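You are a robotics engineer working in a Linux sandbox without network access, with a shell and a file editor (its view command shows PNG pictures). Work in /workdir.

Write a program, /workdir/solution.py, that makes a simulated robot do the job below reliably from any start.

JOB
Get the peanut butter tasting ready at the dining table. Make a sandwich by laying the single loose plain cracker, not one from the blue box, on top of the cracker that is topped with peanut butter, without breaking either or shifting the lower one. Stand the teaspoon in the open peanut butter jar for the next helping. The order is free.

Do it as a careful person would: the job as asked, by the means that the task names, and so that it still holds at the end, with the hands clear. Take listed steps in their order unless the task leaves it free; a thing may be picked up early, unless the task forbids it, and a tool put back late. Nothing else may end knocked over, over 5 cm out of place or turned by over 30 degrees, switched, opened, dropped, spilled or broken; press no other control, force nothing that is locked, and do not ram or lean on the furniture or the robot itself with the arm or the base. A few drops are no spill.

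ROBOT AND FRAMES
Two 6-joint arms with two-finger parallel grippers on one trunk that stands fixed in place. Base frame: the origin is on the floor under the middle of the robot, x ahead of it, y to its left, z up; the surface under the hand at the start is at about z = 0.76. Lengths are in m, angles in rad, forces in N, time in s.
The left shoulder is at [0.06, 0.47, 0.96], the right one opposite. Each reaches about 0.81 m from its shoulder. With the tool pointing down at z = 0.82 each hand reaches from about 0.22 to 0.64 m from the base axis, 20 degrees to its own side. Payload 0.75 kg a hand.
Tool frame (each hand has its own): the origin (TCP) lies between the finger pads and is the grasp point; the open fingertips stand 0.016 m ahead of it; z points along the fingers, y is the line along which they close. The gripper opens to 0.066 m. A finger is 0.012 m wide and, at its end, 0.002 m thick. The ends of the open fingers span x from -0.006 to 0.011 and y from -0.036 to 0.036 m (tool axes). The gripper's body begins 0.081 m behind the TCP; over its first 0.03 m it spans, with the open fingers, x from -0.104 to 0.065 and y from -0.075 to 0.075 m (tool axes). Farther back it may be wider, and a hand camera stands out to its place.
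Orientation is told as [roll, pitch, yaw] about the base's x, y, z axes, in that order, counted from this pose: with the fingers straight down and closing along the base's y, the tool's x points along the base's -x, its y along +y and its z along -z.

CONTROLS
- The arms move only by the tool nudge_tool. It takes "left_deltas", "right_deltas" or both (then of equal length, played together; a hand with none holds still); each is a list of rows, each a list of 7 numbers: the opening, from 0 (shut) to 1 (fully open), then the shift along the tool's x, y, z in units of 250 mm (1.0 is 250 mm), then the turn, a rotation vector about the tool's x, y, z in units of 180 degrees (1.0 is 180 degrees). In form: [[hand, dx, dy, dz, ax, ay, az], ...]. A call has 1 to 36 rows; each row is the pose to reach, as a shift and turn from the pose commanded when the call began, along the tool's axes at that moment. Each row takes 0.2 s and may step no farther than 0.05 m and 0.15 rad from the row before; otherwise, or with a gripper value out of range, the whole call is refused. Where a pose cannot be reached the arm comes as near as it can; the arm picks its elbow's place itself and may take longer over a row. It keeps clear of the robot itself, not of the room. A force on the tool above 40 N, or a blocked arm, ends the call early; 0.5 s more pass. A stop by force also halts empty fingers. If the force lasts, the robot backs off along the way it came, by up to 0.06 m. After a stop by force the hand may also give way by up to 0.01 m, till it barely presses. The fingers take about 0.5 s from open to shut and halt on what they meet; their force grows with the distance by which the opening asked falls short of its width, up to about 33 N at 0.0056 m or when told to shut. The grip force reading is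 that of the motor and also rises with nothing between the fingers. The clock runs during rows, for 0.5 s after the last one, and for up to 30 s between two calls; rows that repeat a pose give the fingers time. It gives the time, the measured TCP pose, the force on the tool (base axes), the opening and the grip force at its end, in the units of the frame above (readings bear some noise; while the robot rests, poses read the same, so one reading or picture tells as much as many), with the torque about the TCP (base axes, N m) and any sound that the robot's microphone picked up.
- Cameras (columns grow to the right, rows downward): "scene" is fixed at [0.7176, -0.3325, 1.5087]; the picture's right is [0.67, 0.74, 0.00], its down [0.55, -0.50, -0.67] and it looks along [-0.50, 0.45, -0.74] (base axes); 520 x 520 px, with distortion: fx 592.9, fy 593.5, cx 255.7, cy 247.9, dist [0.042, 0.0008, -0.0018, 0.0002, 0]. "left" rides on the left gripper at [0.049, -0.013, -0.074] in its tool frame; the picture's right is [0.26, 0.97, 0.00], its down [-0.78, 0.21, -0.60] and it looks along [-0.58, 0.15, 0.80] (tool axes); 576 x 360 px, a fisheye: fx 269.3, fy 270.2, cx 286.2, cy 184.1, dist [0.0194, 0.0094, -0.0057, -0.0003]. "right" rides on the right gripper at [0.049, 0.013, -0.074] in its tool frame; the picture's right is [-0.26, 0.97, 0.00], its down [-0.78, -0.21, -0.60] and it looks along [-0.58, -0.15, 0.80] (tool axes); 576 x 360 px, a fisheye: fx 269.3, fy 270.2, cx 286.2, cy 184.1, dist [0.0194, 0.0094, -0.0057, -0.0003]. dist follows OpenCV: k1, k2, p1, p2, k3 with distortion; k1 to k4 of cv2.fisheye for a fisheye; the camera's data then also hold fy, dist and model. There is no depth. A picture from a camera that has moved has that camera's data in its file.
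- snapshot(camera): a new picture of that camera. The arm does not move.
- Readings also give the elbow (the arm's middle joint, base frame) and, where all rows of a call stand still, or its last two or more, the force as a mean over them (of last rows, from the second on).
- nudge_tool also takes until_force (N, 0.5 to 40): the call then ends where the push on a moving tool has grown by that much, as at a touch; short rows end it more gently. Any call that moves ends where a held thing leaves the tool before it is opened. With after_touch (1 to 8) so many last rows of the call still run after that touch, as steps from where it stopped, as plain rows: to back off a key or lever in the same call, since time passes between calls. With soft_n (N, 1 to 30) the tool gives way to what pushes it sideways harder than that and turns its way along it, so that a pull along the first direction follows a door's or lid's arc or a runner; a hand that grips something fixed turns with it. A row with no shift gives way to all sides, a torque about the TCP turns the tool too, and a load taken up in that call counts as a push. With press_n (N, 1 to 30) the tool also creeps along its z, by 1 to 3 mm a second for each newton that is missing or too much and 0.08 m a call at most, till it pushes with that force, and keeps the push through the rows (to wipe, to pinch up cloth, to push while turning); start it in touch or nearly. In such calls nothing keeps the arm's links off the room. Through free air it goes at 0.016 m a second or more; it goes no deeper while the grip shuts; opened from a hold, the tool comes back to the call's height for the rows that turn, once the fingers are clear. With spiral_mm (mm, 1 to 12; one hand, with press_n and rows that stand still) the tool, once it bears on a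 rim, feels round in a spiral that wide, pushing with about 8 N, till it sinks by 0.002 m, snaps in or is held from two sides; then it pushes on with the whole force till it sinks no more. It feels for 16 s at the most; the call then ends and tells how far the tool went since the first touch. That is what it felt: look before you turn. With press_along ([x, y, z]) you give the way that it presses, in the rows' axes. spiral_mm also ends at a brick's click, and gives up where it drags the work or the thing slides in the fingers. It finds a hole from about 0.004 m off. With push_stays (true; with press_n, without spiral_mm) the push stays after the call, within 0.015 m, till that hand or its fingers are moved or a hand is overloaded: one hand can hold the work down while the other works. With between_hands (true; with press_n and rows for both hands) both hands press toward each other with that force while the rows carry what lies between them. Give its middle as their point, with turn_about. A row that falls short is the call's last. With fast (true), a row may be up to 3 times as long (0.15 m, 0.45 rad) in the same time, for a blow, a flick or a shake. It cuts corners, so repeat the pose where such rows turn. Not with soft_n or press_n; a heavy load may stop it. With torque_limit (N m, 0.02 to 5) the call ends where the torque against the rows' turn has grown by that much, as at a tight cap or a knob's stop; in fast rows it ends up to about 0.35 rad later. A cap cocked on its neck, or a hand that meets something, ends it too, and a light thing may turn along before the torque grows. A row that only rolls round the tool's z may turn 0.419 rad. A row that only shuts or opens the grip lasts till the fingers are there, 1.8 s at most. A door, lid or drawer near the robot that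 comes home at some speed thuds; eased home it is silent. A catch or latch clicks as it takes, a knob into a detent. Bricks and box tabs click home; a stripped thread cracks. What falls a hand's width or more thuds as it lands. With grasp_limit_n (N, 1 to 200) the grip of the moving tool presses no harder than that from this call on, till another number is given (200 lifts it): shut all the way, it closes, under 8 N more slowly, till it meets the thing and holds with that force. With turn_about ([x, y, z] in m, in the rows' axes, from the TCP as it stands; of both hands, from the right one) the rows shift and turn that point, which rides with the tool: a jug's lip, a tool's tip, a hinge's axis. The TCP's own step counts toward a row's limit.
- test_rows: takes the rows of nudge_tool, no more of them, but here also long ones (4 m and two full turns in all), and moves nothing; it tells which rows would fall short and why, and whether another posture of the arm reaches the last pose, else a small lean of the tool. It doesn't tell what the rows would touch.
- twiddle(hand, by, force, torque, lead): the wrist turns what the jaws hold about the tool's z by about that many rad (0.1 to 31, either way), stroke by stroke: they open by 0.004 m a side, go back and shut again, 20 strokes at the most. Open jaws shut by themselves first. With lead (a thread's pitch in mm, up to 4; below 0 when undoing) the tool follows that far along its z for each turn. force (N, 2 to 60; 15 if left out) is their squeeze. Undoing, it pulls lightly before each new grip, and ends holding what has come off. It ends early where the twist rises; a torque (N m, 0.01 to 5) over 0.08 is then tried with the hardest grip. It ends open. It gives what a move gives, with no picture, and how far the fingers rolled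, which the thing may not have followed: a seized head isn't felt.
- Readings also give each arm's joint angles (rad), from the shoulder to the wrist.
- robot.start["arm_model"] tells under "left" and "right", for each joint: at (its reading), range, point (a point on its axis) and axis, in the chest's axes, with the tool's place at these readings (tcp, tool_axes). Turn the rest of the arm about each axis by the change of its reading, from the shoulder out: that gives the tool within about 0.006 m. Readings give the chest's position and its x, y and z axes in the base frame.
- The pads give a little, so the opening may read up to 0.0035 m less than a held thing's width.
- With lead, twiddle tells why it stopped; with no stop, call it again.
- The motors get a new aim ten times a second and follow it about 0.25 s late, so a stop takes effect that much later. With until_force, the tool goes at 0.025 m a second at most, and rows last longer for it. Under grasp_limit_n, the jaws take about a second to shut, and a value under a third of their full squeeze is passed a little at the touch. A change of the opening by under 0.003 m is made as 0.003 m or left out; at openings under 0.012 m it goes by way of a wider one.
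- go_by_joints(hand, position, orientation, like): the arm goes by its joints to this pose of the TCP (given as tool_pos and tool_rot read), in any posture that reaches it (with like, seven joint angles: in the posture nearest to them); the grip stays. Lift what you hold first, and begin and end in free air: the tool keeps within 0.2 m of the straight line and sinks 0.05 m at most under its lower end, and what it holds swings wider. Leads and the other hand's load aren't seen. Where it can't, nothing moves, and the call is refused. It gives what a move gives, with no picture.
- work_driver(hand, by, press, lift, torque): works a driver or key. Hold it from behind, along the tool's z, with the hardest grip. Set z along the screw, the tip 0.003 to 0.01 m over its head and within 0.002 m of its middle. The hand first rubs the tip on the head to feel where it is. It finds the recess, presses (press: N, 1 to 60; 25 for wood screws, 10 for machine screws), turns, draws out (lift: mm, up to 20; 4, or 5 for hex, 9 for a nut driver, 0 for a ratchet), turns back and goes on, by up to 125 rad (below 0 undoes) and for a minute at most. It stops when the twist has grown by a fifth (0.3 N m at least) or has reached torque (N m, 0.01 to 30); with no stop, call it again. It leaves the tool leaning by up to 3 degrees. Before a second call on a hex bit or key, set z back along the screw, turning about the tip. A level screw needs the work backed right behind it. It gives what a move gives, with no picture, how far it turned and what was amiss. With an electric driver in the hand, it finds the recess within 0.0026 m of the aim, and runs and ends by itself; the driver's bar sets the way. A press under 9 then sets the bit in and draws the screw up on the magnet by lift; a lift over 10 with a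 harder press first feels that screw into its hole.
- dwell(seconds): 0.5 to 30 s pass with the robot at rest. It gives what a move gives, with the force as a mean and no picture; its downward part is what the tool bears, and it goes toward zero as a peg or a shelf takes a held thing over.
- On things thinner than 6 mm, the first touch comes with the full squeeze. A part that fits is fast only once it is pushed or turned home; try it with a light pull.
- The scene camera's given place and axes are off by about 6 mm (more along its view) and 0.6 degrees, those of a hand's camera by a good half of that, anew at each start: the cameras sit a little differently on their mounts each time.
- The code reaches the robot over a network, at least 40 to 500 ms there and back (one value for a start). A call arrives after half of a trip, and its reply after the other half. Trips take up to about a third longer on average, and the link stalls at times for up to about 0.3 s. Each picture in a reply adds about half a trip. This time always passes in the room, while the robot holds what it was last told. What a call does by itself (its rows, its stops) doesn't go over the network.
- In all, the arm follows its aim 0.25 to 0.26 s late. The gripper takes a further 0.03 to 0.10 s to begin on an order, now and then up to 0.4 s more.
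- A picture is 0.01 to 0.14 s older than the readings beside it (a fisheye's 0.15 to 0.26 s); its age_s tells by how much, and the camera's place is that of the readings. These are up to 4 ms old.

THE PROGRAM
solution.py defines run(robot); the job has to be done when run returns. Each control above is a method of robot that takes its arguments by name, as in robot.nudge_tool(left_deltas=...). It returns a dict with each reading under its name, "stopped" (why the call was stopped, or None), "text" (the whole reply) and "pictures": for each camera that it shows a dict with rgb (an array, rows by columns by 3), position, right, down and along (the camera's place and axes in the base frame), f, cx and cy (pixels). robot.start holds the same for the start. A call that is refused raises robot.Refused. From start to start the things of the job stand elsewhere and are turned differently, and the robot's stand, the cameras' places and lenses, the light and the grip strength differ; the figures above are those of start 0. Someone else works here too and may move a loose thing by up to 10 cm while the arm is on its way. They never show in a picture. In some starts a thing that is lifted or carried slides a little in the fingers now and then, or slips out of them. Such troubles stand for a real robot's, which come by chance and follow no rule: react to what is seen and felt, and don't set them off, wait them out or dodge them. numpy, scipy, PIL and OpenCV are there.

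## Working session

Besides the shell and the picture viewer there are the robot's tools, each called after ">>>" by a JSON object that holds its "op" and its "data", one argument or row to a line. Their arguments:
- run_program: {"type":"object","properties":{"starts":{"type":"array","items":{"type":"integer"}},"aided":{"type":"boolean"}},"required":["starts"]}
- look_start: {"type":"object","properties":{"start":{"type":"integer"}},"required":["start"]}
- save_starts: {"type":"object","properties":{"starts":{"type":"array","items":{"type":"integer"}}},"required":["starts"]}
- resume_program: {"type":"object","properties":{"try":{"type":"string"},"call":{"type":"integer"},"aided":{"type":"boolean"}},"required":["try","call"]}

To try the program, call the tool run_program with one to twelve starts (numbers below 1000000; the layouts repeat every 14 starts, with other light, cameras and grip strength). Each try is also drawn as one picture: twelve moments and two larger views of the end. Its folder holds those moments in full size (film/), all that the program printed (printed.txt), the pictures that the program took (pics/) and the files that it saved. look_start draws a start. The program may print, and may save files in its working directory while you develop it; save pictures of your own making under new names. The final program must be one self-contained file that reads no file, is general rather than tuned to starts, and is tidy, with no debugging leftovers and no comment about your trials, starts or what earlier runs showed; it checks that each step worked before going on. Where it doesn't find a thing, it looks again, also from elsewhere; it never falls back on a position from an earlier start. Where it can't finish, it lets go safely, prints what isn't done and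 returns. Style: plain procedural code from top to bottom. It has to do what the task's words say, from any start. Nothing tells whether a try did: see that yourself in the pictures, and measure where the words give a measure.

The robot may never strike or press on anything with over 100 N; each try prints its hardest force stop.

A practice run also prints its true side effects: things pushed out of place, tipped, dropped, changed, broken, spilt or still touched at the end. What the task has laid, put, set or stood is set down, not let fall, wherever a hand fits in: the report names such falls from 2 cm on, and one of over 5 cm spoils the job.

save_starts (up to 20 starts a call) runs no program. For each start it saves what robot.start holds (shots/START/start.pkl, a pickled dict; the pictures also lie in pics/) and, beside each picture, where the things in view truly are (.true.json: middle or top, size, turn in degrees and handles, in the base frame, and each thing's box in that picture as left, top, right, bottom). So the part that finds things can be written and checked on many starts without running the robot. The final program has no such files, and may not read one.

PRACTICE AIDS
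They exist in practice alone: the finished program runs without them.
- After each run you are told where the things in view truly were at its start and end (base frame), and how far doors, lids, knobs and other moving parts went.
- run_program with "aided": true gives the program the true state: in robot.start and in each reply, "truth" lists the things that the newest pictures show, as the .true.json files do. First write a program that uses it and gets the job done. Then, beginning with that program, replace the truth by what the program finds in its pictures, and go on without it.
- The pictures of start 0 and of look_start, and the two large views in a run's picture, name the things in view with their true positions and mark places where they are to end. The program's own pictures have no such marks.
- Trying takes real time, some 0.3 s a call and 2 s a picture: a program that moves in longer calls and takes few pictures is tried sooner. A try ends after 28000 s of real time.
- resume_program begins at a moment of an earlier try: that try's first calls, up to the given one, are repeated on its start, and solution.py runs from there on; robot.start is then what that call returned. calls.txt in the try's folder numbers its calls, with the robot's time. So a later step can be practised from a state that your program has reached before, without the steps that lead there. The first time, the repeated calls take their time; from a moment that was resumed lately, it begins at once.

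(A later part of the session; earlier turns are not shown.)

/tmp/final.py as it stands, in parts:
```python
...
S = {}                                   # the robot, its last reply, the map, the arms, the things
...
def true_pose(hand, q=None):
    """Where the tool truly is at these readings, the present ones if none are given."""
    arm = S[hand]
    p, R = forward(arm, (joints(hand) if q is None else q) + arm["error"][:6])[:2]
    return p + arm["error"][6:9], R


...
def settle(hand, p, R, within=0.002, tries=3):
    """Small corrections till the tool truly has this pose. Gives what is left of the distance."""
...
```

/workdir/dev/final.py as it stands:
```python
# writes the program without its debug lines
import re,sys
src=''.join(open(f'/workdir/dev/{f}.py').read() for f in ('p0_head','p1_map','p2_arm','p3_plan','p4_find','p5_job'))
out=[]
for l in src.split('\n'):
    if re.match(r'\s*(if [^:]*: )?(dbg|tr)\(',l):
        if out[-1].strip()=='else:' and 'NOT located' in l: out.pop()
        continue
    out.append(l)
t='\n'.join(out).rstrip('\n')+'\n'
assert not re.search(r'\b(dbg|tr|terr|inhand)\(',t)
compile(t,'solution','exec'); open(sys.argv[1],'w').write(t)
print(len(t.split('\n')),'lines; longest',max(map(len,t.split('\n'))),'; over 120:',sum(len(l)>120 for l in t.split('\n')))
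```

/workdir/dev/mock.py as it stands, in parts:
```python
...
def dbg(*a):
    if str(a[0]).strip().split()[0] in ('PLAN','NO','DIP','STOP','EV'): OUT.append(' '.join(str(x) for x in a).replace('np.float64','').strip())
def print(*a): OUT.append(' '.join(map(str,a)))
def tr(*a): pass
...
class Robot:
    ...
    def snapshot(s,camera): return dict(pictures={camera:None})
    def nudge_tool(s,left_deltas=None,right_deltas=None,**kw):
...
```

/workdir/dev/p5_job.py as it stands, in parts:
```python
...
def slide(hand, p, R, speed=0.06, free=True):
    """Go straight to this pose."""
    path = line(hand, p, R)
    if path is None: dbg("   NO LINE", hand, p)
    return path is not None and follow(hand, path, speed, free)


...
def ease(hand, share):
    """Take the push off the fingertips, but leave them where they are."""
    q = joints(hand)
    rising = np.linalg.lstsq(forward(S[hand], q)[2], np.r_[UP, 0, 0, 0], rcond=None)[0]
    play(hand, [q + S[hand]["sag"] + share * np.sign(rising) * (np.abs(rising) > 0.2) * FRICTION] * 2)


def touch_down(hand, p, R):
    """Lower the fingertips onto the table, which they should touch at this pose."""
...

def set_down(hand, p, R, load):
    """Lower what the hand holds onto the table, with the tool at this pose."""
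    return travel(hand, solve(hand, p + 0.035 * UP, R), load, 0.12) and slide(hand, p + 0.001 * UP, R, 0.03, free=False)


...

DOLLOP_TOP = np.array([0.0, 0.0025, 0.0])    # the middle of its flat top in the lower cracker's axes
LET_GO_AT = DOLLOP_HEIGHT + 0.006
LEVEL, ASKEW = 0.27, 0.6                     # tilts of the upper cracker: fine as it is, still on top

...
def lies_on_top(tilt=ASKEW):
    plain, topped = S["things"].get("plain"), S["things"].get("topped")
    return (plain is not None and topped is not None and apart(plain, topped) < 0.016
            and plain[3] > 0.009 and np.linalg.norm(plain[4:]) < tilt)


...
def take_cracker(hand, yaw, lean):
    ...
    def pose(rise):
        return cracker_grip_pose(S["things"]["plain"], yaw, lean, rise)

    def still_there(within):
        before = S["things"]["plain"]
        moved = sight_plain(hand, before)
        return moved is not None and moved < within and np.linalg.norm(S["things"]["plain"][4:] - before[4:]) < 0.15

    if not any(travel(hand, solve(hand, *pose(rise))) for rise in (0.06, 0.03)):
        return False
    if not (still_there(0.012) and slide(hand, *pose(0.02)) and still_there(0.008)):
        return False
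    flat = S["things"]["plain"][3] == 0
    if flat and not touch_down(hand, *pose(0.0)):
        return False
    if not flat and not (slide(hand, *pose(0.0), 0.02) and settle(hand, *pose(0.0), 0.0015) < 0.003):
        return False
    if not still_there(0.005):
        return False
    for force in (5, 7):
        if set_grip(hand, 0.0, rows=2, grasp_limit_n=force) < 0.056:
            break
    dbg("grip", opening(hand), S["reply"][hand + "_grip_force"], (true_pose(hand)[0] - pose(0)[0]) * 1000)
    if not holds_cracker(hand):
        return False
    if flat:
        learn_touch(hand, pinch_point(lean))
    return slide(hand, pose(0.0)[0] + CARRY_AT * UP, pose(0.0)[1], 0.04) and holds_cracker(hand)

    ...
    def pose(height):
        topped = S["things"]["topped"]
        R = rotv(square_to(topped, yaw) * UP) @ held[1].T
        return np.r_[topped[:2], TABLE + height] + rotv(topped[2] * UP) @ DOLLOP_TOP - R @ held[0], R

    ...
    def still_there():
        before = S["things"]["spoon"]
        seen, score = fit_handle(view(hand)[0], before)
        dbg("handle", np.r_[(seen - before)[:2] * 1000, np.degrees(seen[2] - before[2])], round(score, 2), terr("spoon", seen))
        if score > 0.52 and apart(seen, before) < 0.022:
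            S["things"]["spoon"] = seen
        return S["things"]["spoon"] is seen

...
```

```bash
cd /workdir/dev; cat p2_arm.py
```

```text
# ---------------------------------------------------------------- the arms

# An arm's errors: those of its six readings, a shift of the whole, and the camera's height on the tool.

FIRST_DOUBT = np.diag(np.array([0.02] * 3 + [0.04] * 3 + [0.006] * 3 + [0.002]) ** 2)


def new_arm(hand, start):
    model = start["arm_model"][hand]
    chest = np.array(start["chest position"])
    axis = np.array(model["axis"])[JOINTS]
    at = np.array(model["at"])[JOINTS]
    return dict(at=at, limits=np.array(model["range"])[JOINTS], point=np.array(model["point"])[JOINTS] + chest,
                axis=axis / np.linalg.norm(axis, axis=1, keepdims=True), tcp=np.array(model["tcp"]) + chest,
                R=tidy_rotation(np.array(model["tool_axes"]).T), mount=mount_of(hand, start["pictures"][hand]),
                aim=at.copy(), opening=1.0, sag=FIRST_SAG.copy(), way=np.zeros(6), seen_at=at.copy(),
                error=np.zeros(10), doubt=FIRST_DOUBT)


def forward(arm, q):
    """TCP, tool axes, Jacobian and joint places for these joint angles."""
    R, t, axes, places = np.eye(3), np.zeros(3), [], []
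    for axis, point, turn in zip(arm["axis"], arm["point"], q - arm["at"]):
        axes.append(R @ axis)
        places.append(R @ point + t)
        R = R @ rotv(axis * turn)
        t = places[-1] - R @ point
    p, axes, places = R @ arm["tcp"] + t, np.array(axes), np.array(places)
    return p, R @ arm["R"], np.r_[cross(axes, p - places).T, axes.T], places


def true_pose(hand, q=None):
    """Where the tool truly is at these readings, the present ones if none are given."""
    arm = S[hand]
    p, R = forward(arm, (joints(hand) if q is None else q) + arm["error"][:6])[:2]
    return p + arm["error"][6:9], R


def solve(hand, p, R, near=None):
    """The readings at which the tool truly has this pose, with the elbow up and the wrist bent
    the usual way; None if there are none. near is a first guess."""
    arm = S[hand]
    wrist = p - arm["error"][6:9] + R @ WRIST
    reach = wrist - arm["point"][1]
    if np.linalg.norm(reach) > 0.598:
        return None
    if near is None:
        near = np.array([np.arctan2(reach[1], reach[0]) * arm["axis"][0, 2], 0.0, 1.5, 0.0, 1.3, 0.0])
    q = near + arm["error"][:6]
    for _ in range(40):
        now, axes, J, _ = forward(arm, q)
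        miss = np.r_[wrist - now - axes @ WRIST, vrot(R @ axes.T)]
        if np.abs(miss).max() < 2e-5:
            if wrap(q[4]) < 0:
                q[3:] = q[3] + np.pi, -q[4], q[5] + np.pi
            q = wrap(q - arm["error"][:6])
            usable = np.all((q > arm["limits"][:, 0] + 0.06) & (q < arm["limits"][:, 1] - 0.06))
            return q if usable and q[2] > 0.4 and q[4] > 0.2 else None
        J[:3] += cross(J[3:].T, axes @ WRIST).T
        step = J.T @ np.linalg.solve(J @ J.T + 1e-5 * np.eye(6), miss)
        q = q + np.clip(step, -0.6, 0.6)
    return None


def joints(hand):
    return np.array(S["reply"][hand + "_joint angles"])[JOINTS]


def opening(hand):
    return S["reply"][hand + "_opening"]


def hand_camera(hand, picture):
    """The picture with its camera's true pose. The arm's errors are learnt from it on the way."""
    arm, q = S[hand], joints(hand)
    moved = min(np.abs(q - arm["seen_at"]).max(), 1)
    arm["doubt"] = arm["doubt"] + np.diag(np.r_[[0.001 + 0.004 * moved] * 6, [0.0002 + 0.001 * moved] * 3, 0.0] ** 2)
    arm["seen_at"] = q

    def expected():
        p, R = true_pose(hand)
        return dict(camera_of(picture), p=p + R @ arm["mount"][0] + arm["error"][9] * UP, R=R @ arm["mount"][1])

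    cam = expected()
    p, _, J, _ = forward(arm, q + arm["error"][:6])
    J[:3] += cross(J[3:].T, cam["p"] - p).T
    J = np.c_[J, np.eye(6)[:, [0, 1, 2, 2]]]
    before = J @ arm["doubt"] @ J.T
    fit = locate(S["marks"], cam, before)
    if fit:
        gain = arm["doubt"] @ J.T @ np.linalg.inv(before)
        arm["error"] = arm["error"] + gain @ fit["x"]
        arm["doubt"] = arm["doubt"] + gain @ (fit["doubt"] - before) @ gain.T
        dbg("   seen", hand, len(fit["points"]), fit["x"][:3] * 1000, np.degrees(fit["x"][3:]), "err", arm["error"] * 1000)
    else:
        dbg("   NOT located", hand)
    return dict(expected(), located=fit is not None)


def learn_touch(hand, point):
    """Learn from the fact that this point of the tool lies on the table."""
    arm = S[hand]
    p, R, J, _ = forward(arm, joints(hand) + arm["error"][:6])
    row = np.r_[J[2] + cross(J[3:].T, R @ point)[:, 2], UP, 0.0]
    gain = arm["doubt"] @ row / (row @ arm["doubt"] @ row + 0.0007 ** 2)
    dbg("   touch", (p + R @ point + arm["error"][6:9] - TABLE)[2] * 1000)
    arm["error"] = arm["error"] + gain * (TABLE - (p + R @ point + arm["error"][6:9])[2])
    arm["doubt"] = arm["doubt"] - np.outer(gain, row @ arm["doubt"])


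def look(name):
    picture = S["robot"].snapshot(camera=name)["pictures"][name]
    return dict(S["scene"], rgb=picture["rgb"].astype(np.float32)) if name == "scene" else hand_camera(name, picture)


# A joint trails its aim by its friction and by its load. The friction's share is about the same
# everywhere; the load's share, the sag, is learnt from every move through free air.
FRICTION = np.array([0.0025, 0.0195, 0.006, 0.003, 0.0045, 0.003])
FIRST_SAG = np.array([0.0, -0.011, 0.0, 0.0, 0.0, 0.0])
LEVERS = np.array([0.7, 0.7, 0.55, 0.2, 0.2, 0.01])      # how far the TCP can be from each joint's axis


def play(hand, aims, **options):
    """Send the joint aims as rows, one aim to a row."""
    arm = S[hand]
    for first in range(0, len(aims), 36):
        p0, R0 = forward(arm, arm["aim"])[:2]
        rows = []
        for aim in aims[first:first + 36]:
            p, R = forward(arm, aim)[:2]
            rows.append([float(v) for v in (arm["opening"], *(R0.T @ (p - p0) / 0.25), *(vrot(R0.T @ R) / np.pi))])
        try:
            S["reply"] = S["robot"].nudge_tool(**{hand + "_deltas": rows}, **options)
        except S["robot"].Refused:
            dbg("   NO: refused")
            return False
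        arm["aim"] = aim.copy()
        if S["reply"]["stopped"]:
            dbg("   STOPPED", S["reply"]["stopped"])
            arm["aim"] = joints(hand)
            return False
    return True


def follow(hand, path, speed=0.12, free=True):
    """Go through the joint postures of the path at about this speed, leading each joint."""
    arm = S[hand]
    start = before = joints(hand)
    aims = [arm["aim"]]
    for q in path:
        way = np.where(np.abs(q - before) > 0.0015, np.sign(q - before), arm["way"])
        if np.any(way != arm["way"]) and (speed < 0.1 or before is start):
            slack = before + arm["sag"] + 0.85 * way * FRICTION
            aims += list(np.linspace(aims[-1], slack, int(np.abs(slack - aims[-1]).sum() / 0.12) + 2)[1:])
        arm["way"] = way
        aim = q + arm["sag"] + way * FRICTION
        a, b, step = forward(arm, before), forward(arm, q), np.abs(aim - aims[-1])
        rows = max(np.linalg.norm(b[0] - a[0]) / (0.2 * speed), np.linalg.norm(vrot(a[1].T @ b[1])) / min(speed, 0.1),
                   step.max() / 0.1, step @ LEVERS / 0.048,
                   np.linalg.norm(vrot(forward(arm, aim)[1] @ forward(arm, aims[-1])[1].T)) / 0.13)
        aims += list(np.linspace(aims[-1], aim, int(rows) + 2)[1:])
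        before = q
    if not play(hand, aims[1:] + aims[-1:]):
        return False
    q = joints(hand)
    if free:
        slid = ((q - start) * arm["way"] > 0.002) | ((path[-1] - q) * arm["way"] > 0)
        sag = arm["aim"] - q - arm["way"] * FRICTION
        arm["sag"] = arm["sag"] + 0.6 * slid * np.clip(sag - arm["sag"], -0.02, 0.02)
    return True


def settle(hand, p, R, within=0.002, tries=3):
    """Small corrections till the tool truly has this pose. Gives what is left of the distance."""
    for left in range(tries, -1, -1):
        now, axes = true_pose(hand)
        off, turn = np.linalg.norm(now - p), np.linalg.norm(vrot(axes.T @ R))
        dbg("   settle", (now - p) * 1000, np.degrees(vrot(axes @ R.T)), S["reply"][hand + "_contact_force"])
        q = solve(hand, p, R, joints(hand))
        if (off < within and turn < 8 * within) or q is None or not left:
            break
        follow(hand, [q], speed=0.05)
    return off


def line(hand, p, R, start=None):
    """Joint postures along the straight line to this pose; None if it cannot be followed."""
    q = joints(hand) if start is None else start
    p0, R0 = true_pose(hand, q)
    turn = vrot(R0.T @ R)
    steps = int(max(np.linalg.norm(p - p0) / 0.015, np.linalg.norm(turn) / 0.09)) + 1
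    path = []
    for t in np.arange(1, steps + 1) / steps:
        nxt = solve(hand, p0 + t * (p - p0), R0 @ rotv(t * turn), q)
        if nxt is None or np.abs(nxt - q).max() > 0.45:
            return None
        path.append(nxt)
        q = nxt
    return path


def set_grip(hand, width, rows=4, **options):
    """Open or shut the fingers where the hand is. Gives the opening that they reach."""
    S[hand]["opening"] = float(np.clip(width / FULL_OPEN, 0, 1))
    play(hand, [S[hand]["aim"]] * rows, **options)
    return opening(hand)
```

```bash
cd /workdir/dev; grep -n "^def \|^[A-Z_, ]* = " p3_plan.py; sed -n '/^def pinch_point/,/^def spoon_grip_pose/p' p3_plan.py; sed -n '400,520p' p5_job.py; cat build.sh
```

```text
3:JAR_RADIUS, JAR_HEIGHT = 0.036, 0.096
4:CRACKER, THICK = 0.053, 0.004            # side and thickness of a cracker
5:DOLLOP_HEIGHT = 0.016                    # top of the peanut butter on the lower cracker
6:SPOON_HALF = 0.07                        # half the spoon's length
7:PLATFORM = (0.18, 0.832)                 # front and top of the plate on which the arms stand
9:BODY = np.array([(x, y, z) for x in np.linspace(-0.104, 0.065, 6) for y in np.linspace(-0.075, 0.075, 5)
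11:FINGER = np.array([(x, y, z) for z, thick, x0, x1 in ((0.016, 0.002, -0.002, 0.009), (-0.004, 0.011, -0.005, 0.013),
14:NOTHING = np.zeros((0, 3))
17:def arm_shape(hand, q, width, load=NOTHING):
27:def obstacles(but):
41:def clearance(hand, q, width, load=NOTHING, but=()):
56:def strain(hand, q):
65:def route(hand, start, goal, width, load=NOTHING):
91:CARRY_AT = 0.034                         # height at which the cracker is carried
92:HOLD_AT = -0.044                         # where the spoon is held, from its middle toward the bowl
93:HOVER_AT = JAR_HEIGHT + 0.03             # height of the spoon's tip before it goes into the jar
94:SPOON_OPEN = 0.04
97:def pinch_point(lean):
102:def rate(hand, poses, width, load=NOTHING, but=()):
116:def square_to(cracker, yaw):
121:def cracker_grip_pose(cracker, yaw, lean, rise=0.0):
124:    R = axes @ tool_axes(square_to(cracker, yaw) - cracker[2], lean)
128:def cracker_load(lean):
133:def cracker_grips(hand, cracker, leans, but):
146:def cracker_lays(hand, lean):
150:def stops_before_laying(hand, lean):
169:def plan_cracker():
186:def spoon_in_hand(grip):
189:    R = tool_axes(0, lean)
194:def pivoted(middle, axes, angle):
200:def spoon_load(held):
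205:def spoon_grip_pose(spoon, grip, back=0.0):
207:    R = tool_axes(spoon[2] + np.pi * (side < 0), lean)
211:def dip_pose(held, yaw, slant, height):
214:    R = rotv(yaw * UP) @ rotv([0, np.pi / 2 - slant, 0]) @ axes.T
219:def hides(hand, q, point):
227:def spoon_dips(hand, held):
241:def spoon_grips(spoon, places):
253:def plan_spoon(spoon):
263:def plan_shift(spoon):
def pinch_point(lean):
    """The lowest point of the leaning fingertips, in the tool frame."""
    return TIP + [0.0052 * np.sign(lean), 0, 0]


def rate(hand, poses, width, load=NOTHING, but=()):
    """The cost of a row of poses and the postures for them; None if one is out of reach or not clear."""
    postures, q = [], None
    for p, R in poses:
        q = solve(hand, p, R, q)
        if q is None or postures and np.abs(q - postures[-1]).max() > 1.5:
            return None
        postures.append(q)
    gap = min(clearance(hand, q, width, load, but) for q in postures)
    if gap < 0.004:
        return None
    return max(strain(hand, q) for q in postures) + 50 * max(0, 0.02 - gap), postures


def square_to(cracker, yaw):
    """The yaw nearest to this one that is square to the cracker's edges."""
    return yaw + wrap(cracker[2] - yaw, np.pi / 2)


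def cracker_grip_pose(cracker, yaw, lean, rise=0.0):
    """The tool's pose with the fingertips at two edges of the cracker; under a raised one they reach a little lower."""
    middle, axes = cracker_frame(cracker)
    R = axes @ tool_axes(square_to(cracker, yaw) - cracker[2], lean)
    return middle + (rise - min(cracker[3] / 2, 0.002)) * axes[:, 2] - R @ pinch_point(lean), R


def cracker_load(lean):
    corners = np.array([(x, y, 0) for x in (-1, 0, 1) for y in (-1, 0, 1)]) * CRACKER / 2
    return pinch_point(lean) + corners @ tool_axes(0, lean)


def cracker_grips(hand, cracker, leans, but):
    """The ways to have the fingers at two edges of a cracker at this pose: cost, yaw, lean, postures."""
    grips = []
    for lean in leans:
        for yaw in cracker[2] + np.pi / 2 * np.arange(4):
            poses = [cracker_grip_pose(cracker, yaw, lean, rise) for rise in (0, 0.03)]
            rated = rate(hand, poses, FULL_OPEN, but=but)
            if rated:
                slope = abs(poses[0][1][2, 1])
                grips.append((rated[0] + (1.5 * lean if lean > 0 else -lean) + 2 * slope, yaw, lean, rated[1]))
    return grips


def cracker_lays(hand, lean):
    return cracker_grips(hand, np.r_[S["things"]["topped"], DOLLOP_HEIGHT + 0.002, 0, 0], [lean], ("plain", "topped"))


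def stops_before_laying(hand, lean):
    """Places from which the carrying hand sees the topped cracker, best first: cost, yaw, posture."""
    above = np.r_[S["things"]["topped"], CARRY_AT + 0.002, 0, 0]
    offsets = [(-0.092 - 0.06 * lean, 0, 0)] if lean < 0.3 else []
    offsets += [(0, 0.085, 0.5), (0, -0.085, 0.5), (0, 0.06, 0.9), (0, -0.06, 0.9), (0, 0, 2.0)]
    stops = []
    for cost, yaw, _, postures in cracker_lays(hand, lean):
        p, R = cracker_grip_pose(above, yaw, lean)
        if apart(p, true_pose(hand)[0]) < 0.12:
            stops.append((cost + 0.1 * np.abs(postures[0] - joints(hand)).max(), yaw, joints(hand)))
        for ahead, aside, hidden in offsets:
            place = p + rotv(yaw * UP) @ [ahead, aside, 0]
            rated = rate(hand, [(place, R)], CRACKER, cracker_load(lean))
            if rated:
                way = 3 * apart(place, true_pose(hand)[0]) + 0.1 * np.abs(rated[1][0] - joints(hand)).max()
                stops.append((max(cost, rated[0]) + hidden + way, yaw, rated[1][0]))
    return sorted(stops, key=lambda stop: stop[0])


def plan_cracker():
    """Hand, yaw and lean with which the plain cracker is best taken and then laid on the other."""
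    plain, topped = S["things"]["plain"], S["things"]["topped"]
    plans = []
    for hand in HANDS:
        for lean in np.radians([0, -12, 15, -24, 28, 38]):
            lays = cracker_lays(hand, lean)
            for cost, yaw, _, postures in cracker_grips(hand, plain, [lean], ("plain",)) if lays else []:
                cost += min(lay[0] + 0.1 * np.abs(lay[3][0] - postures[0]).max()
                            + 3 * apart(plain, topped - 0.09 * heading(lay[1])) for lay in lays)
                cost += 0.05 * np.abs(postures[0] - joints(hand)).max() + 0.15 * S["tried"].count((hand, lean))
                plans.append((cost, hand, yaw, lean))
    return min(plans)[1:] if plans else None


# A grip on the spoon is the tool's lean, its side (1 has the bowl where the camera looks) and the place on the handle.

def spoon_in_hand(grip):
    """The spoon's middle and axes in the tool frame."""
    lean, side, place = grip
    R = tool_axes(0, lean)
    axes = R.T @ rotv(np.pi * (side < 0) * UP)
    return pinch_point(lean) + R.T @ UP * 0.006 - place * axes[:, 0], axes


def pivoted(middle, axes, angle):
    """The spoon's middle and axes after it has swung bowl down about the pinch."""
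    swung = axes @ rotv([0, angle, 0])
    return middle + HOLD_AT * (axes - swung)[:, 0], swung


def spoon_load(held):
    outline = np.array([(-0.07, 0, 0), (0.01, 0, 0), (0.045, -0.015, 0), (0.045, 0.015, 0), (0.07, 0, 0)])
    return np.concatenate([middle + outline @ axes.T for middle, axes in (held, pivoted(*held, 0.35))])


def spoon_grip_pose(spoon, grip, back=0.0):
    first = [hand_camera(hand, robot.start["pictures"][hand]) for hand in HANDS]
    sight("topped", [with_colours(S["scene"])])
    for hand in HANDS:
        go_to_lookout(hand)
    pictures = {name: robot.snapshot(camera=name)["pictures"][name] for name in ("scene", *HANDS)}
    cams = [camera_of(pictures["scene"])] + [hand_camera(hand, pictures[hand]) for hand in HANDS] + first
    cams, S["marks"] = make_map([cam for cam in cams if cam.get("located", True)])
    S["scene"] = cams[0]
    for hand in HANDS:
        S[hand]["doubt"] = S[hand]["doubt"] + FIRST_DOUBT / 9
    return [with_colours(cam) for cam in [S["scene"]] + [hand_camera(hand, pictures[hand]) for hand in HANDS]]


def found_crackers(cams):
    """Whether both crackers are found, side by side or one on the other."""
    if lies_on_top():
        dbg("sandwich seen", [round(shows_cracker(cam, S["things"]["plain"]), 2) for cam in cams])
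        if max(shows_cracker(cam, S["things"]["plain"]) for cam in cams) > 0.55 or plain_covers_topped():
            return True
    if sight("topped", cams, 0.13 if S["cracker tries"] else None) is not None and sight("plain", cams) is not None:
        return True
    return S["cracker tries"] > 0 and plain_covers_topped()


def found_spoon(cams):
    """Whether jar and spoon are found, the spoon on the table or standing in the jar."""
    if "stood" in S["things"] and find_spoon(cams)[1] < 0.62:
        return True
    S["things"].pop("stood", None)
    return sight("jar", cams, 0.13 if S["spoon tries"] else None) is not None and sight("spoon", cams) is not None


def survey(cams=None):
    """Look from one pair of lookouts after the other. Gives whether the crackers, and jar and spoon, are found."""
    crackers = spoon = False
    so_far = []
    for number in range(len(LOOKOUTS)):
        if number or cams is None:
            for hand in HANDS:
                go_to_lookout(hand, number)
            cams = view("scene", *HANDS)
        so_far += cams
        spoon = spoon or found_spoon(so_far)
        crackers = crackers or found_crackers(cams)
        if crackers and spoon:
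            break
    for hand in HANDS:
        go_to_lookout(hand)
    return crackers, spoon


def run(robot):
    crackers, spoon = survey(set_up(robot))
    while True:
        if crackers and sandwich_wanted():
            make_sandwich()
        elif spoon and S["spoon tries"] < 8 and "stood" not in S["things"]:
            stand_spoon()
        else:
            break
        crackers, spoon = survey()
    tr("plain cracker", "topped cracker", "teaspoon", "peanut butter jar")
    if not (crackers and lies_on_top()):
        print("Not done: the plain cracker is not seen lying on the topped one.")
    if not (spoon and "stood" in S["things"]):
        print("Not done: the teaspoon is not seen standing in the jar.")


#!/bin/bash
cd /workdir/dev; cat p0_head.py p1_map.py p2_arm.py p3_plan.py p4_find.py p5_job.py devwrap.py > ../solution.py; python3 -m py_compile ../solution.py
```

```bash
cd /workdir; cat > solution.py <<'E'
def show(robot, r, label):
    s = robot.snapshot(camera="right")
    t = {x["name"]: x for x in s.get("truth", [])}
    print(label, r["clock"], r["right_tool_pos"], r["right_tool_rot"], r["right_opening"], r["right_grip_force"], r["right_contact_force"],
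          *[(t[n]["centre"], t[n].get("tilt")) for n in ("plain cracker", "topped cracker") if n in t])
def run(robot):
    show(robot, robot.start, "start")
    show(robot, robot.dwell(seconds=2), "dwell")
    for w in (0.061, 0.057):
        show(robot, robot.nudge_tool(right_deltas=[[w / 0.066, 0, 0, 0, 0, 0, 0]] * 3), w)
    show(robot, robot.nudge_tool(right_deltas=[[0, 0, 0, 0, 0, 0, 0]] * 2, grasp_limit_n=5), "shut")
    show(robot, robot.dwell(seconds=1), "dwell")
    show(robot, robot.dwell(seconds=2), "dwell")
E
echo
```

```text
(no output)
```

>>> {"op": "resume_program", "data": {
  "try": "033_start115",
  "call": 35,
  "aided": true
}}

```text
start 115: the program ran to its end; ended at 104 s after 13 calls; force stops 0; side effects: cracker is still touched; picture: runs/037_start115/film.png
truly, at the start (base frame, m): plain cracker middle [0.36, -0.122, 0.762], turned 96.0 degrees; topped cracker middle [0.538, -0.183, 0.762], turned -46.0 degrees; teaspoon middle [0.28, 0.013, 0.767], turned -83.0 degrees; peanut butter jar middle [0.385, 0.104, 0.808], turned 163.0 degrees; peanut butter dollop middle [0.539, -0.184, 0.769]; browning dial middle [0.42, -0.507, 0.809], turned to 100.0 degrees (shut 0.0, open 250.0); mini pumpkin middle [0.44, -0.578, 0.957], turned -160.0 degrees; snack plate middle [0.615, 0.235, 0.77], turned 180.0 degrees; jar lid middle [0.649, -0.106, 0.77], turned 180.0 degrees
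truly, at the end (base frame, m): plain cracker middle [0.537, -0.183, 0.777], turned 45.0 degrees; topped cracker middle [0.538, -0.183, 0.762], turned -46.0 degrees; teaspoon middle [0.28, 0.013, 0.767], turned -83.0 degrees; peanut butter jar middle [0.385, 0.104, 0.808], turned 163.0 degrees; peanut butter dollop middle [0.539, -0.184, 0.769]; jar lid middle [0.649, -0.106, 0.77], turned 180.0 degrees; tasting card middle [0.72, -0.168, 0.76], its own corners [[0.816, -0.122, 0.76], [0.647, -0.09, 0.76], [0.624, -0.214, 0.76], [0.793, -0.246, 0.76]], 100% lying open; pepper shaker cap middle [0.653, -0.532, 0.864], turned 180.0 degrees; cruet stand middle [0.684, -0.562, 0.828], turned 180.0 degrees; snack plate middle [0.615, 0.235, 0.77], turned 180.0 degrees; vinegar cruet middle [0.655, -0.592, 0.826], turned 180.0 degrees; pine cone middle [0.679, -0.559, 0.943], turned -160.0 degrees; vinegar cruet cap middle [0.655, -0.592, 0.864], turned 180.0 degrees; mini pumpkin middle [0.44, -0.578, 0.957], turned -160.0 degrees
truly, parts that move: browning dial turns from 0 (shut) to 250 (open) degrees: 100 at the start, 100 to 100 on the way, 100 at the end
start 88.5 [0.5368, -0.1797, 0.7888] [-0.096, -0.231, 0.811] 0.066 0.0 [0.9, 0.7, 4.3] ([0.538, -0.183, 0.778], 15) ([0.538, -0.183, 0.762], 0)
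dwell 91.9 [0.5366, -0.1799, 0.7876] [-0.096, -0.229, 0.811] 0.066 0.1 [-2.3, -0.9, 3.7] ([0.538, -0.183, 0.778], 15) ([0.538, -0.183, 0.762], 0)
0.061 93.9 [0.5358, -0.1809, 0.7872] [-0.092, -0.225, 0.813] 0.0619 0.0 [-10.3, -4.9, 2.3] ([0.538, -0.183, 0.778], 15) ([0.538, -0.183, 0.762], 0)
0.057 95.8 [0.5358, -0.1808, 0.7869] [-0.089, -0.225, 0.812] 0.058 0.0 [0.7, 1.0, 3.5] ([0.538, -0.183, 0.778], 15) ([0.538, -0.183, 0.762], 0)
shut 97.8 [0.5359, -0.1816, 0.7863] [-0.093, -0.223, 0.815] 0.0529 6.0 [-1.0, -0.7, 5.1] ([0.537, -0.183, 0.777], 15) ([0.538, -0.183, 0.762], 0)
dwell 100.2 [0.5359, -0.1816, 0.7859] [-0.093, -0.223, 0.815] 0.0529 5.9 [-1.3, -0.5, 3.6] ([0.537, -0.183, 0.777], 15) ([0.538, -0.183, 0.762], 0)
dwell 103.4 [0.5357, -0.1817, 0.7856] [-0.092, -0.222, 0.815] 0.0529 6.1 [-2.3, -1.5, 3.9] ([0.537, -0.183, 0.777], 15) ([0.538, -0.183, 0.762], 0)
```

```bash
cd /workdir/runs; ls 034_start115/pics 035_start115/pics 037_start115/pics | grep png | tr '\n' ' '; python3 - <<'E'
import cv2,numpy as np,glob
rows=[]
for d in ['034','035','037']:
    R=sorted(glob.glob(f'/workdir/runs/{d}_start115/pics/*right.png'))[-1]
    im=cv2.resize(cv2.imread(R)[10:250,150:420],None,fx=2.4,fy=2.4,interpolation=cv2.INTER_CUBIC)
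    s=sorted(glob.glob(f'/workdir/runs/{d}_start115/pics/*scene.png'))[-1]
    sc=cv2.resize(cv2.imread(s)[370:490,200:335],(im.shape[1],im.shape[0]),interpolation=cv2.INTER_CUBIC)
    cv2.putText(im,d+R[-14:],(5,20),0,0.7,(0,255,0),2); cv2.putText(sc,s[-14:],(5,20),0,0.7,(0,255,0),2)
    rows.append(np.vstack([im,sc]))
cv2.imwrite('/tmp/b.png',np.hstack(rows))
E
```

```text
048_right.png 049_right.png 050_scene.png 051_left.png 051_right.png 052_scene.png 053_left.png 049_right.png 050_right.png 052_right.png 055_right.png 057_right.png 059_right.png 062_right.png 064_right.png Traceback (most recent call last):
  File "<stdin>", line 6, in <module>
IndexError: list index out of range
```

View /tmp/b.png

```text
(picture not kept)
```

```bash
cd /workdir/runs; python3 - <<'E'
import cv2,numpy as np,glob
rows=[]
for d in ['034','035','036']:
    R=sorted(glob.glob(f'/workdir/runs/{d}_start115/pics/*right.png'))[-1]
    im=cv2.resize(cv2.imread(R)[10:250,150:420],None,fx=2.4,fy=2.4,interpolation=cv2.INTER_CUBIC)
    s=sorted(glob.glob(f'/workdir/runs/{d}_start115/pics/*scene.png'))[-1]
    sc=cv2.resize(cv2.imread(s)[370:490,200:335],(im.shape[1],im.shape[0]),interpolation=cv2.INTER_CUBIC)
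    cv2.putText(im,d+R[-14:],(5,20),0,0.7,(0,255,0),2); cv2.putText(sc,s[-14:],(5,20),0,0.7,(0,255,0),2)
    rows.append(np.vstack([im,sc]))
cv2.imwrite('/tmp/b.png',np.hstack(rows))
E
```

```text
(no output)
```

View /tmp/b.png

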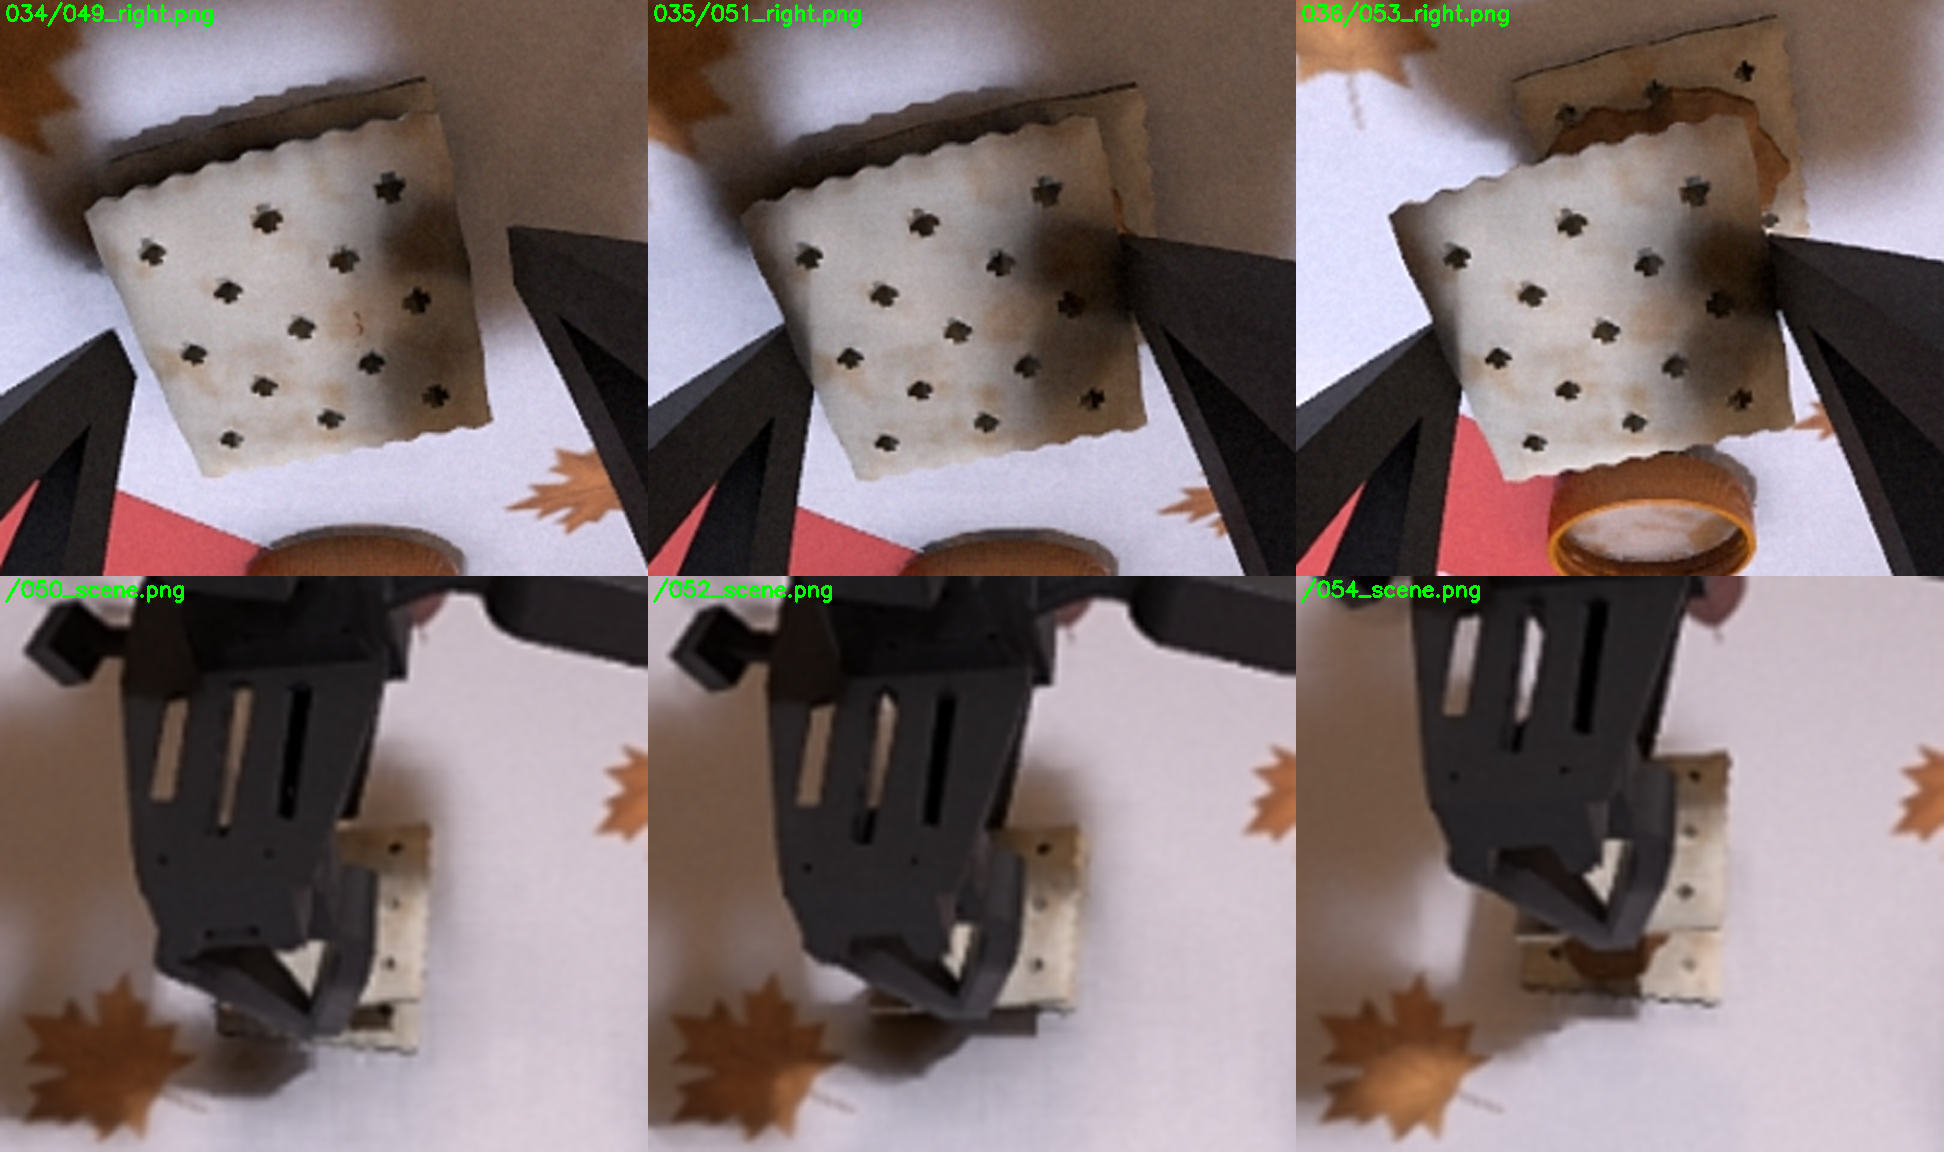

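```bash
cd /workdir; cp dev/final_v1.py solution.py; python3 - <<'E'
import glob,re,numpy as np
seen=set()
rows=[]
for f in sorted(glob.glob('/workdir/runs/*/dbg.txt')):
    L=[l for l in open(f) if 'TRUTH plain' in l or 'TRUTH topped' in l]
    for a,b in zip(L,L[1:]):
        if 'plain' in a and 'topped' in b:
            try:
                pa=eval(re.search(r'centre=(\[.*?\])',a).group(1)); pb=eval(re.search(r'centre=(\[.*?\])',b).group(1))
            except Exception: continue
            t=float(re.search(r'tilt=(\S+)',a).group(1)); y=np.radians(float(re.search(r'yaw=(\S+)',b).group(1)))
            if pa[2]<0.774 or (f,tuple(pa)) in seen: continue
            seen.add((f,tuple(pa)))
            d=(np.array(pa)-pb)[:2]*1000; c,s=np.cos(y),np.sin(y)
            rows.append((t,round(c*d[0]+s*d[1],1),round(-s*d[0]+c*d[1],1),f.split('/')[3]))
for r in sorted(rows): print(r)
for n,(pa,pb,y) in {'112':((.471,-.139),(.471,-.136),169),'113':((.489,-.168),(.49,-.165),161),'114':((.476,-.233),(.476,-.236),-20),'115':((.531,-.172),(.529,-.173),-45),'116':((.485,-.235),(.486,-.231),-156),'117':((.496,-.259),(.494,-.258),-142),'118':((.503,-.282),(.499,-.282),-55),'119':((.494,-.151),(.49,-.153),-43),'120':((.526,-.217),(.524,-.217),-113),'121':((.55,-.314),(.548,-.314),-55),'122':((.495,-.262),(.492,-.263),-91),'123':((.49,-.212),(.49,-.213),-10)}.items():
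    d=(np.array(pa)-pb)*1000; y=np.radians(y); c,s=np.cos(y),np.sin(y); print(n,round(c*d[0]+s*d[1],1),round(-s*d[0]+c*d[1],1))
E
```

```text
(7.0, np.float64(-0.6), np.float64(2.8), '027_start12')
(8.0, np.float64(-1.5), np.float64(4.0), '023_start4')
(8.0, np.float64(-0.7), np.float64(1.9), '028_start16')
(8.0, np.float64(-0.2), np.float64(2.0), '027_start13')
(8.0, np.float64(-0.0), np.float64(1.4), '028_start17')
(9.0, np.float64(0.8), np.float64(1.8), '024_start4')
(9.0, np.float64(1.0), np.float64(2.0), '022_start10')
(9.0, np.float64(1.1), np.float64(2.6), '024_start8')
(9.0, np.float64(1.1), np.float64(2.6), '027_start8')
(9.0, np.float64(1.1), np.float64(3.0), '028_start19')
(9.0, np.float64(1.4), np.float64(3.3), '028_start14')
(9.0, np.float64(1.6), np.float64(1.6), '028_start15')
(9.0, np.float64(2.0), np.float64(4.6), '028_start18')
(9.0, np.float64(2.1), np.float64(0.6), '020_start7')
(9.0, np.float64(2.1), np.float64(3.6), '020_start3')
(9.0, np.float64(2.2), np.float64(-0.3), '020_start9')
(9.0, np.float64(3.4), np.float64(1.1), '020_start5')
(10.0, np.float64(3.8), np.float64(3.8), '020_start8')
(10.0, np.float64(3.9), np.float64(2.1), '020_start6')
(15.0, np.float64(-1.2), np.float64(0.8), '027_start11')
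(20.0, np.float64(-5.1), np.float64(2.5), '020_start2')
(24.0, np.float64(8.0), np.float64(0.8), '020_start4')
112 -0.6 2.9
113 -0.0 3.2
114 -1.0 2.8
115 0.7 2.1
116 2.5 3.2
117 -1.0 2.0
118 2.3 3.3
119 1.6 4.2
120 -0.8 1.8
121 1.1 1.6
122 -1.1 3.0
123 -0.2 1.0
```

```bash
cd /workdir/dev; cp -r /workdir/dev /workdir/dev_c7_backup 2>/dev/null; python3 - <<'E'
s=open('p5_job.py').read()
s=s.replace("DOLLOP_TOP = np.array([0.0, 0.0025, 0.0])    # the middle of its flat top in the lower cracker's axes",
            "DOLLOP_TOP = np.array([0.001, 0.003, 0.0])   # the middle of its flat top in the lower cracker's axes")
s=s.replace("LEVEL, ASKEW = 0.27, 0.6 ","LEVEL, ASKEW = 0.31, 0.6 ")
old='''    if flat and not touch_down(hand, *pose(0.0)):
        return False
    if not flat and not (slide(hand, *pose(0.0), 0.02) and settle(hand, *pose(0.0), 0.0015) < 0.003):
        return False
    if not still_there(0.005):
        return False
'''
new='''    if not ((touch_down if flat else hover)(hand, *pose(0.0)) and still_there(0.005)):
        return False
'''
assert old in s
s=s.replace(old,new)
old='''def set_down(hand, p, R, load):'''
new='''def hover(hand, p, R):
    """Lower the fingertips to this pose in free air and keep them from sinking on."""
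    if not (slide(hand, p, R, 0.02) and settle(hand, p, R, 0.0015) < 0.003):
        return False
    ease(hand, 0.4)
    return True


def set_down(hand, p, R, load):'''
s=s.replace(old,new)
s=s.replace('''    for force in (5, 7):
        if set_grip''','''    dbg("before grip", (true_pose(hand)[0] - pose(0)[0]) * 1000)
    for force in (5, 7):
        if set_grip''')
open('p5_job.py','w').write(s)
s=open('p3_plan.py').read()
old="min(cracker[3] / 2, 0.002)"
assert old in s
s=s.replace(old,"min(cracker[3] / 2, 0.003)")
s=s.replace("DOLLOP_HEIGHT + 0.002, 0, 0], [lean]","DOLLOP_HEIGHT + 0.003, 0, 0], [lean]").replace("CARRY_AT + 0.002, 0, 0]","CARRY_AT + 0.003, 0, 0]")
open('p3_plan.py','w').write(s)
E
cat > devretake.py <<'E'

_rng = np.random.default_rng(5)
_OFF = [(-0.004, 0.0), (0.007, 0.001), (0.0, -0.003), (-0.005, 0.004), (0.001, 0.003)]
def sandwich_wanted():
    return S["cracker tries"] < 12 and (S["lays"] < 5 or not lies_on_top())
_lay = lay_cracker
def lay_cracker(hand, lean):
    global DOLLOP_TOP
    tr("topped cracker")
    DOLLOP_TOP = np.r_[_OFF[min(S["lays"], 4)], 0.0]
    return _lay(hand, lean)
def stand_spoon():
    S["spoon tries"] += 10
E
./build.sh; cat devretake.py >> ../solution.py; python3 final.py /tmp/final.py; python3 mock.py 0 14 0 /tmp/final.py | tail -1; cat /workdir/sum.py | head -30
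```

```text
1582 lines; longest 120 ; over 120: 0
14 / 14 calls 45.57142857142857 rows 556.3571428571429 NO 0
import sys,glob,re,pickle,os
import numpy as np
np.set_printoptions(precision=1,suppress=True)
for d in sorted(sum([glob.glob(f'/workdir/runs/{a}_*') for a in sys.argv[1:]],[]),key=lambda d:(d.split('/')[-1][:3],int(d.split('start')[-1]))):
    t=open(d+'/dbg.txt').read() if os.path.exists(d+'/dbg.txt') else ''
    print('==',d.split('/')[-1],open(d+'/printed.txt').read().strip()[-300:])
    for l in t.split('\n'):
        if re.search(r'PLAN|STOPPED|NO |grip|held|DIP|SOUND|pivot|handle in',l): print('  ',l.replace('np.float64','').replace('true in tool','')[:150])
    fin=[l for l in t.split('\n') if 'TRUTH' in l][-4:]
    try:
        c=[np.array(eval(re.search(r'centre=(\[.*?\])',l).group(1))) for l in fin]; ti=[re.search(r'tilt=(\d+)',l).group(1) for l in fin]
        print('   END cracker',(c[0]-c[1])*1000,ti[0],'spoon',(c[2]-c[3])*1000,ti[2],ti[3],fin[-1].split()[0])
    except Exception as e: print('   END ?')
```

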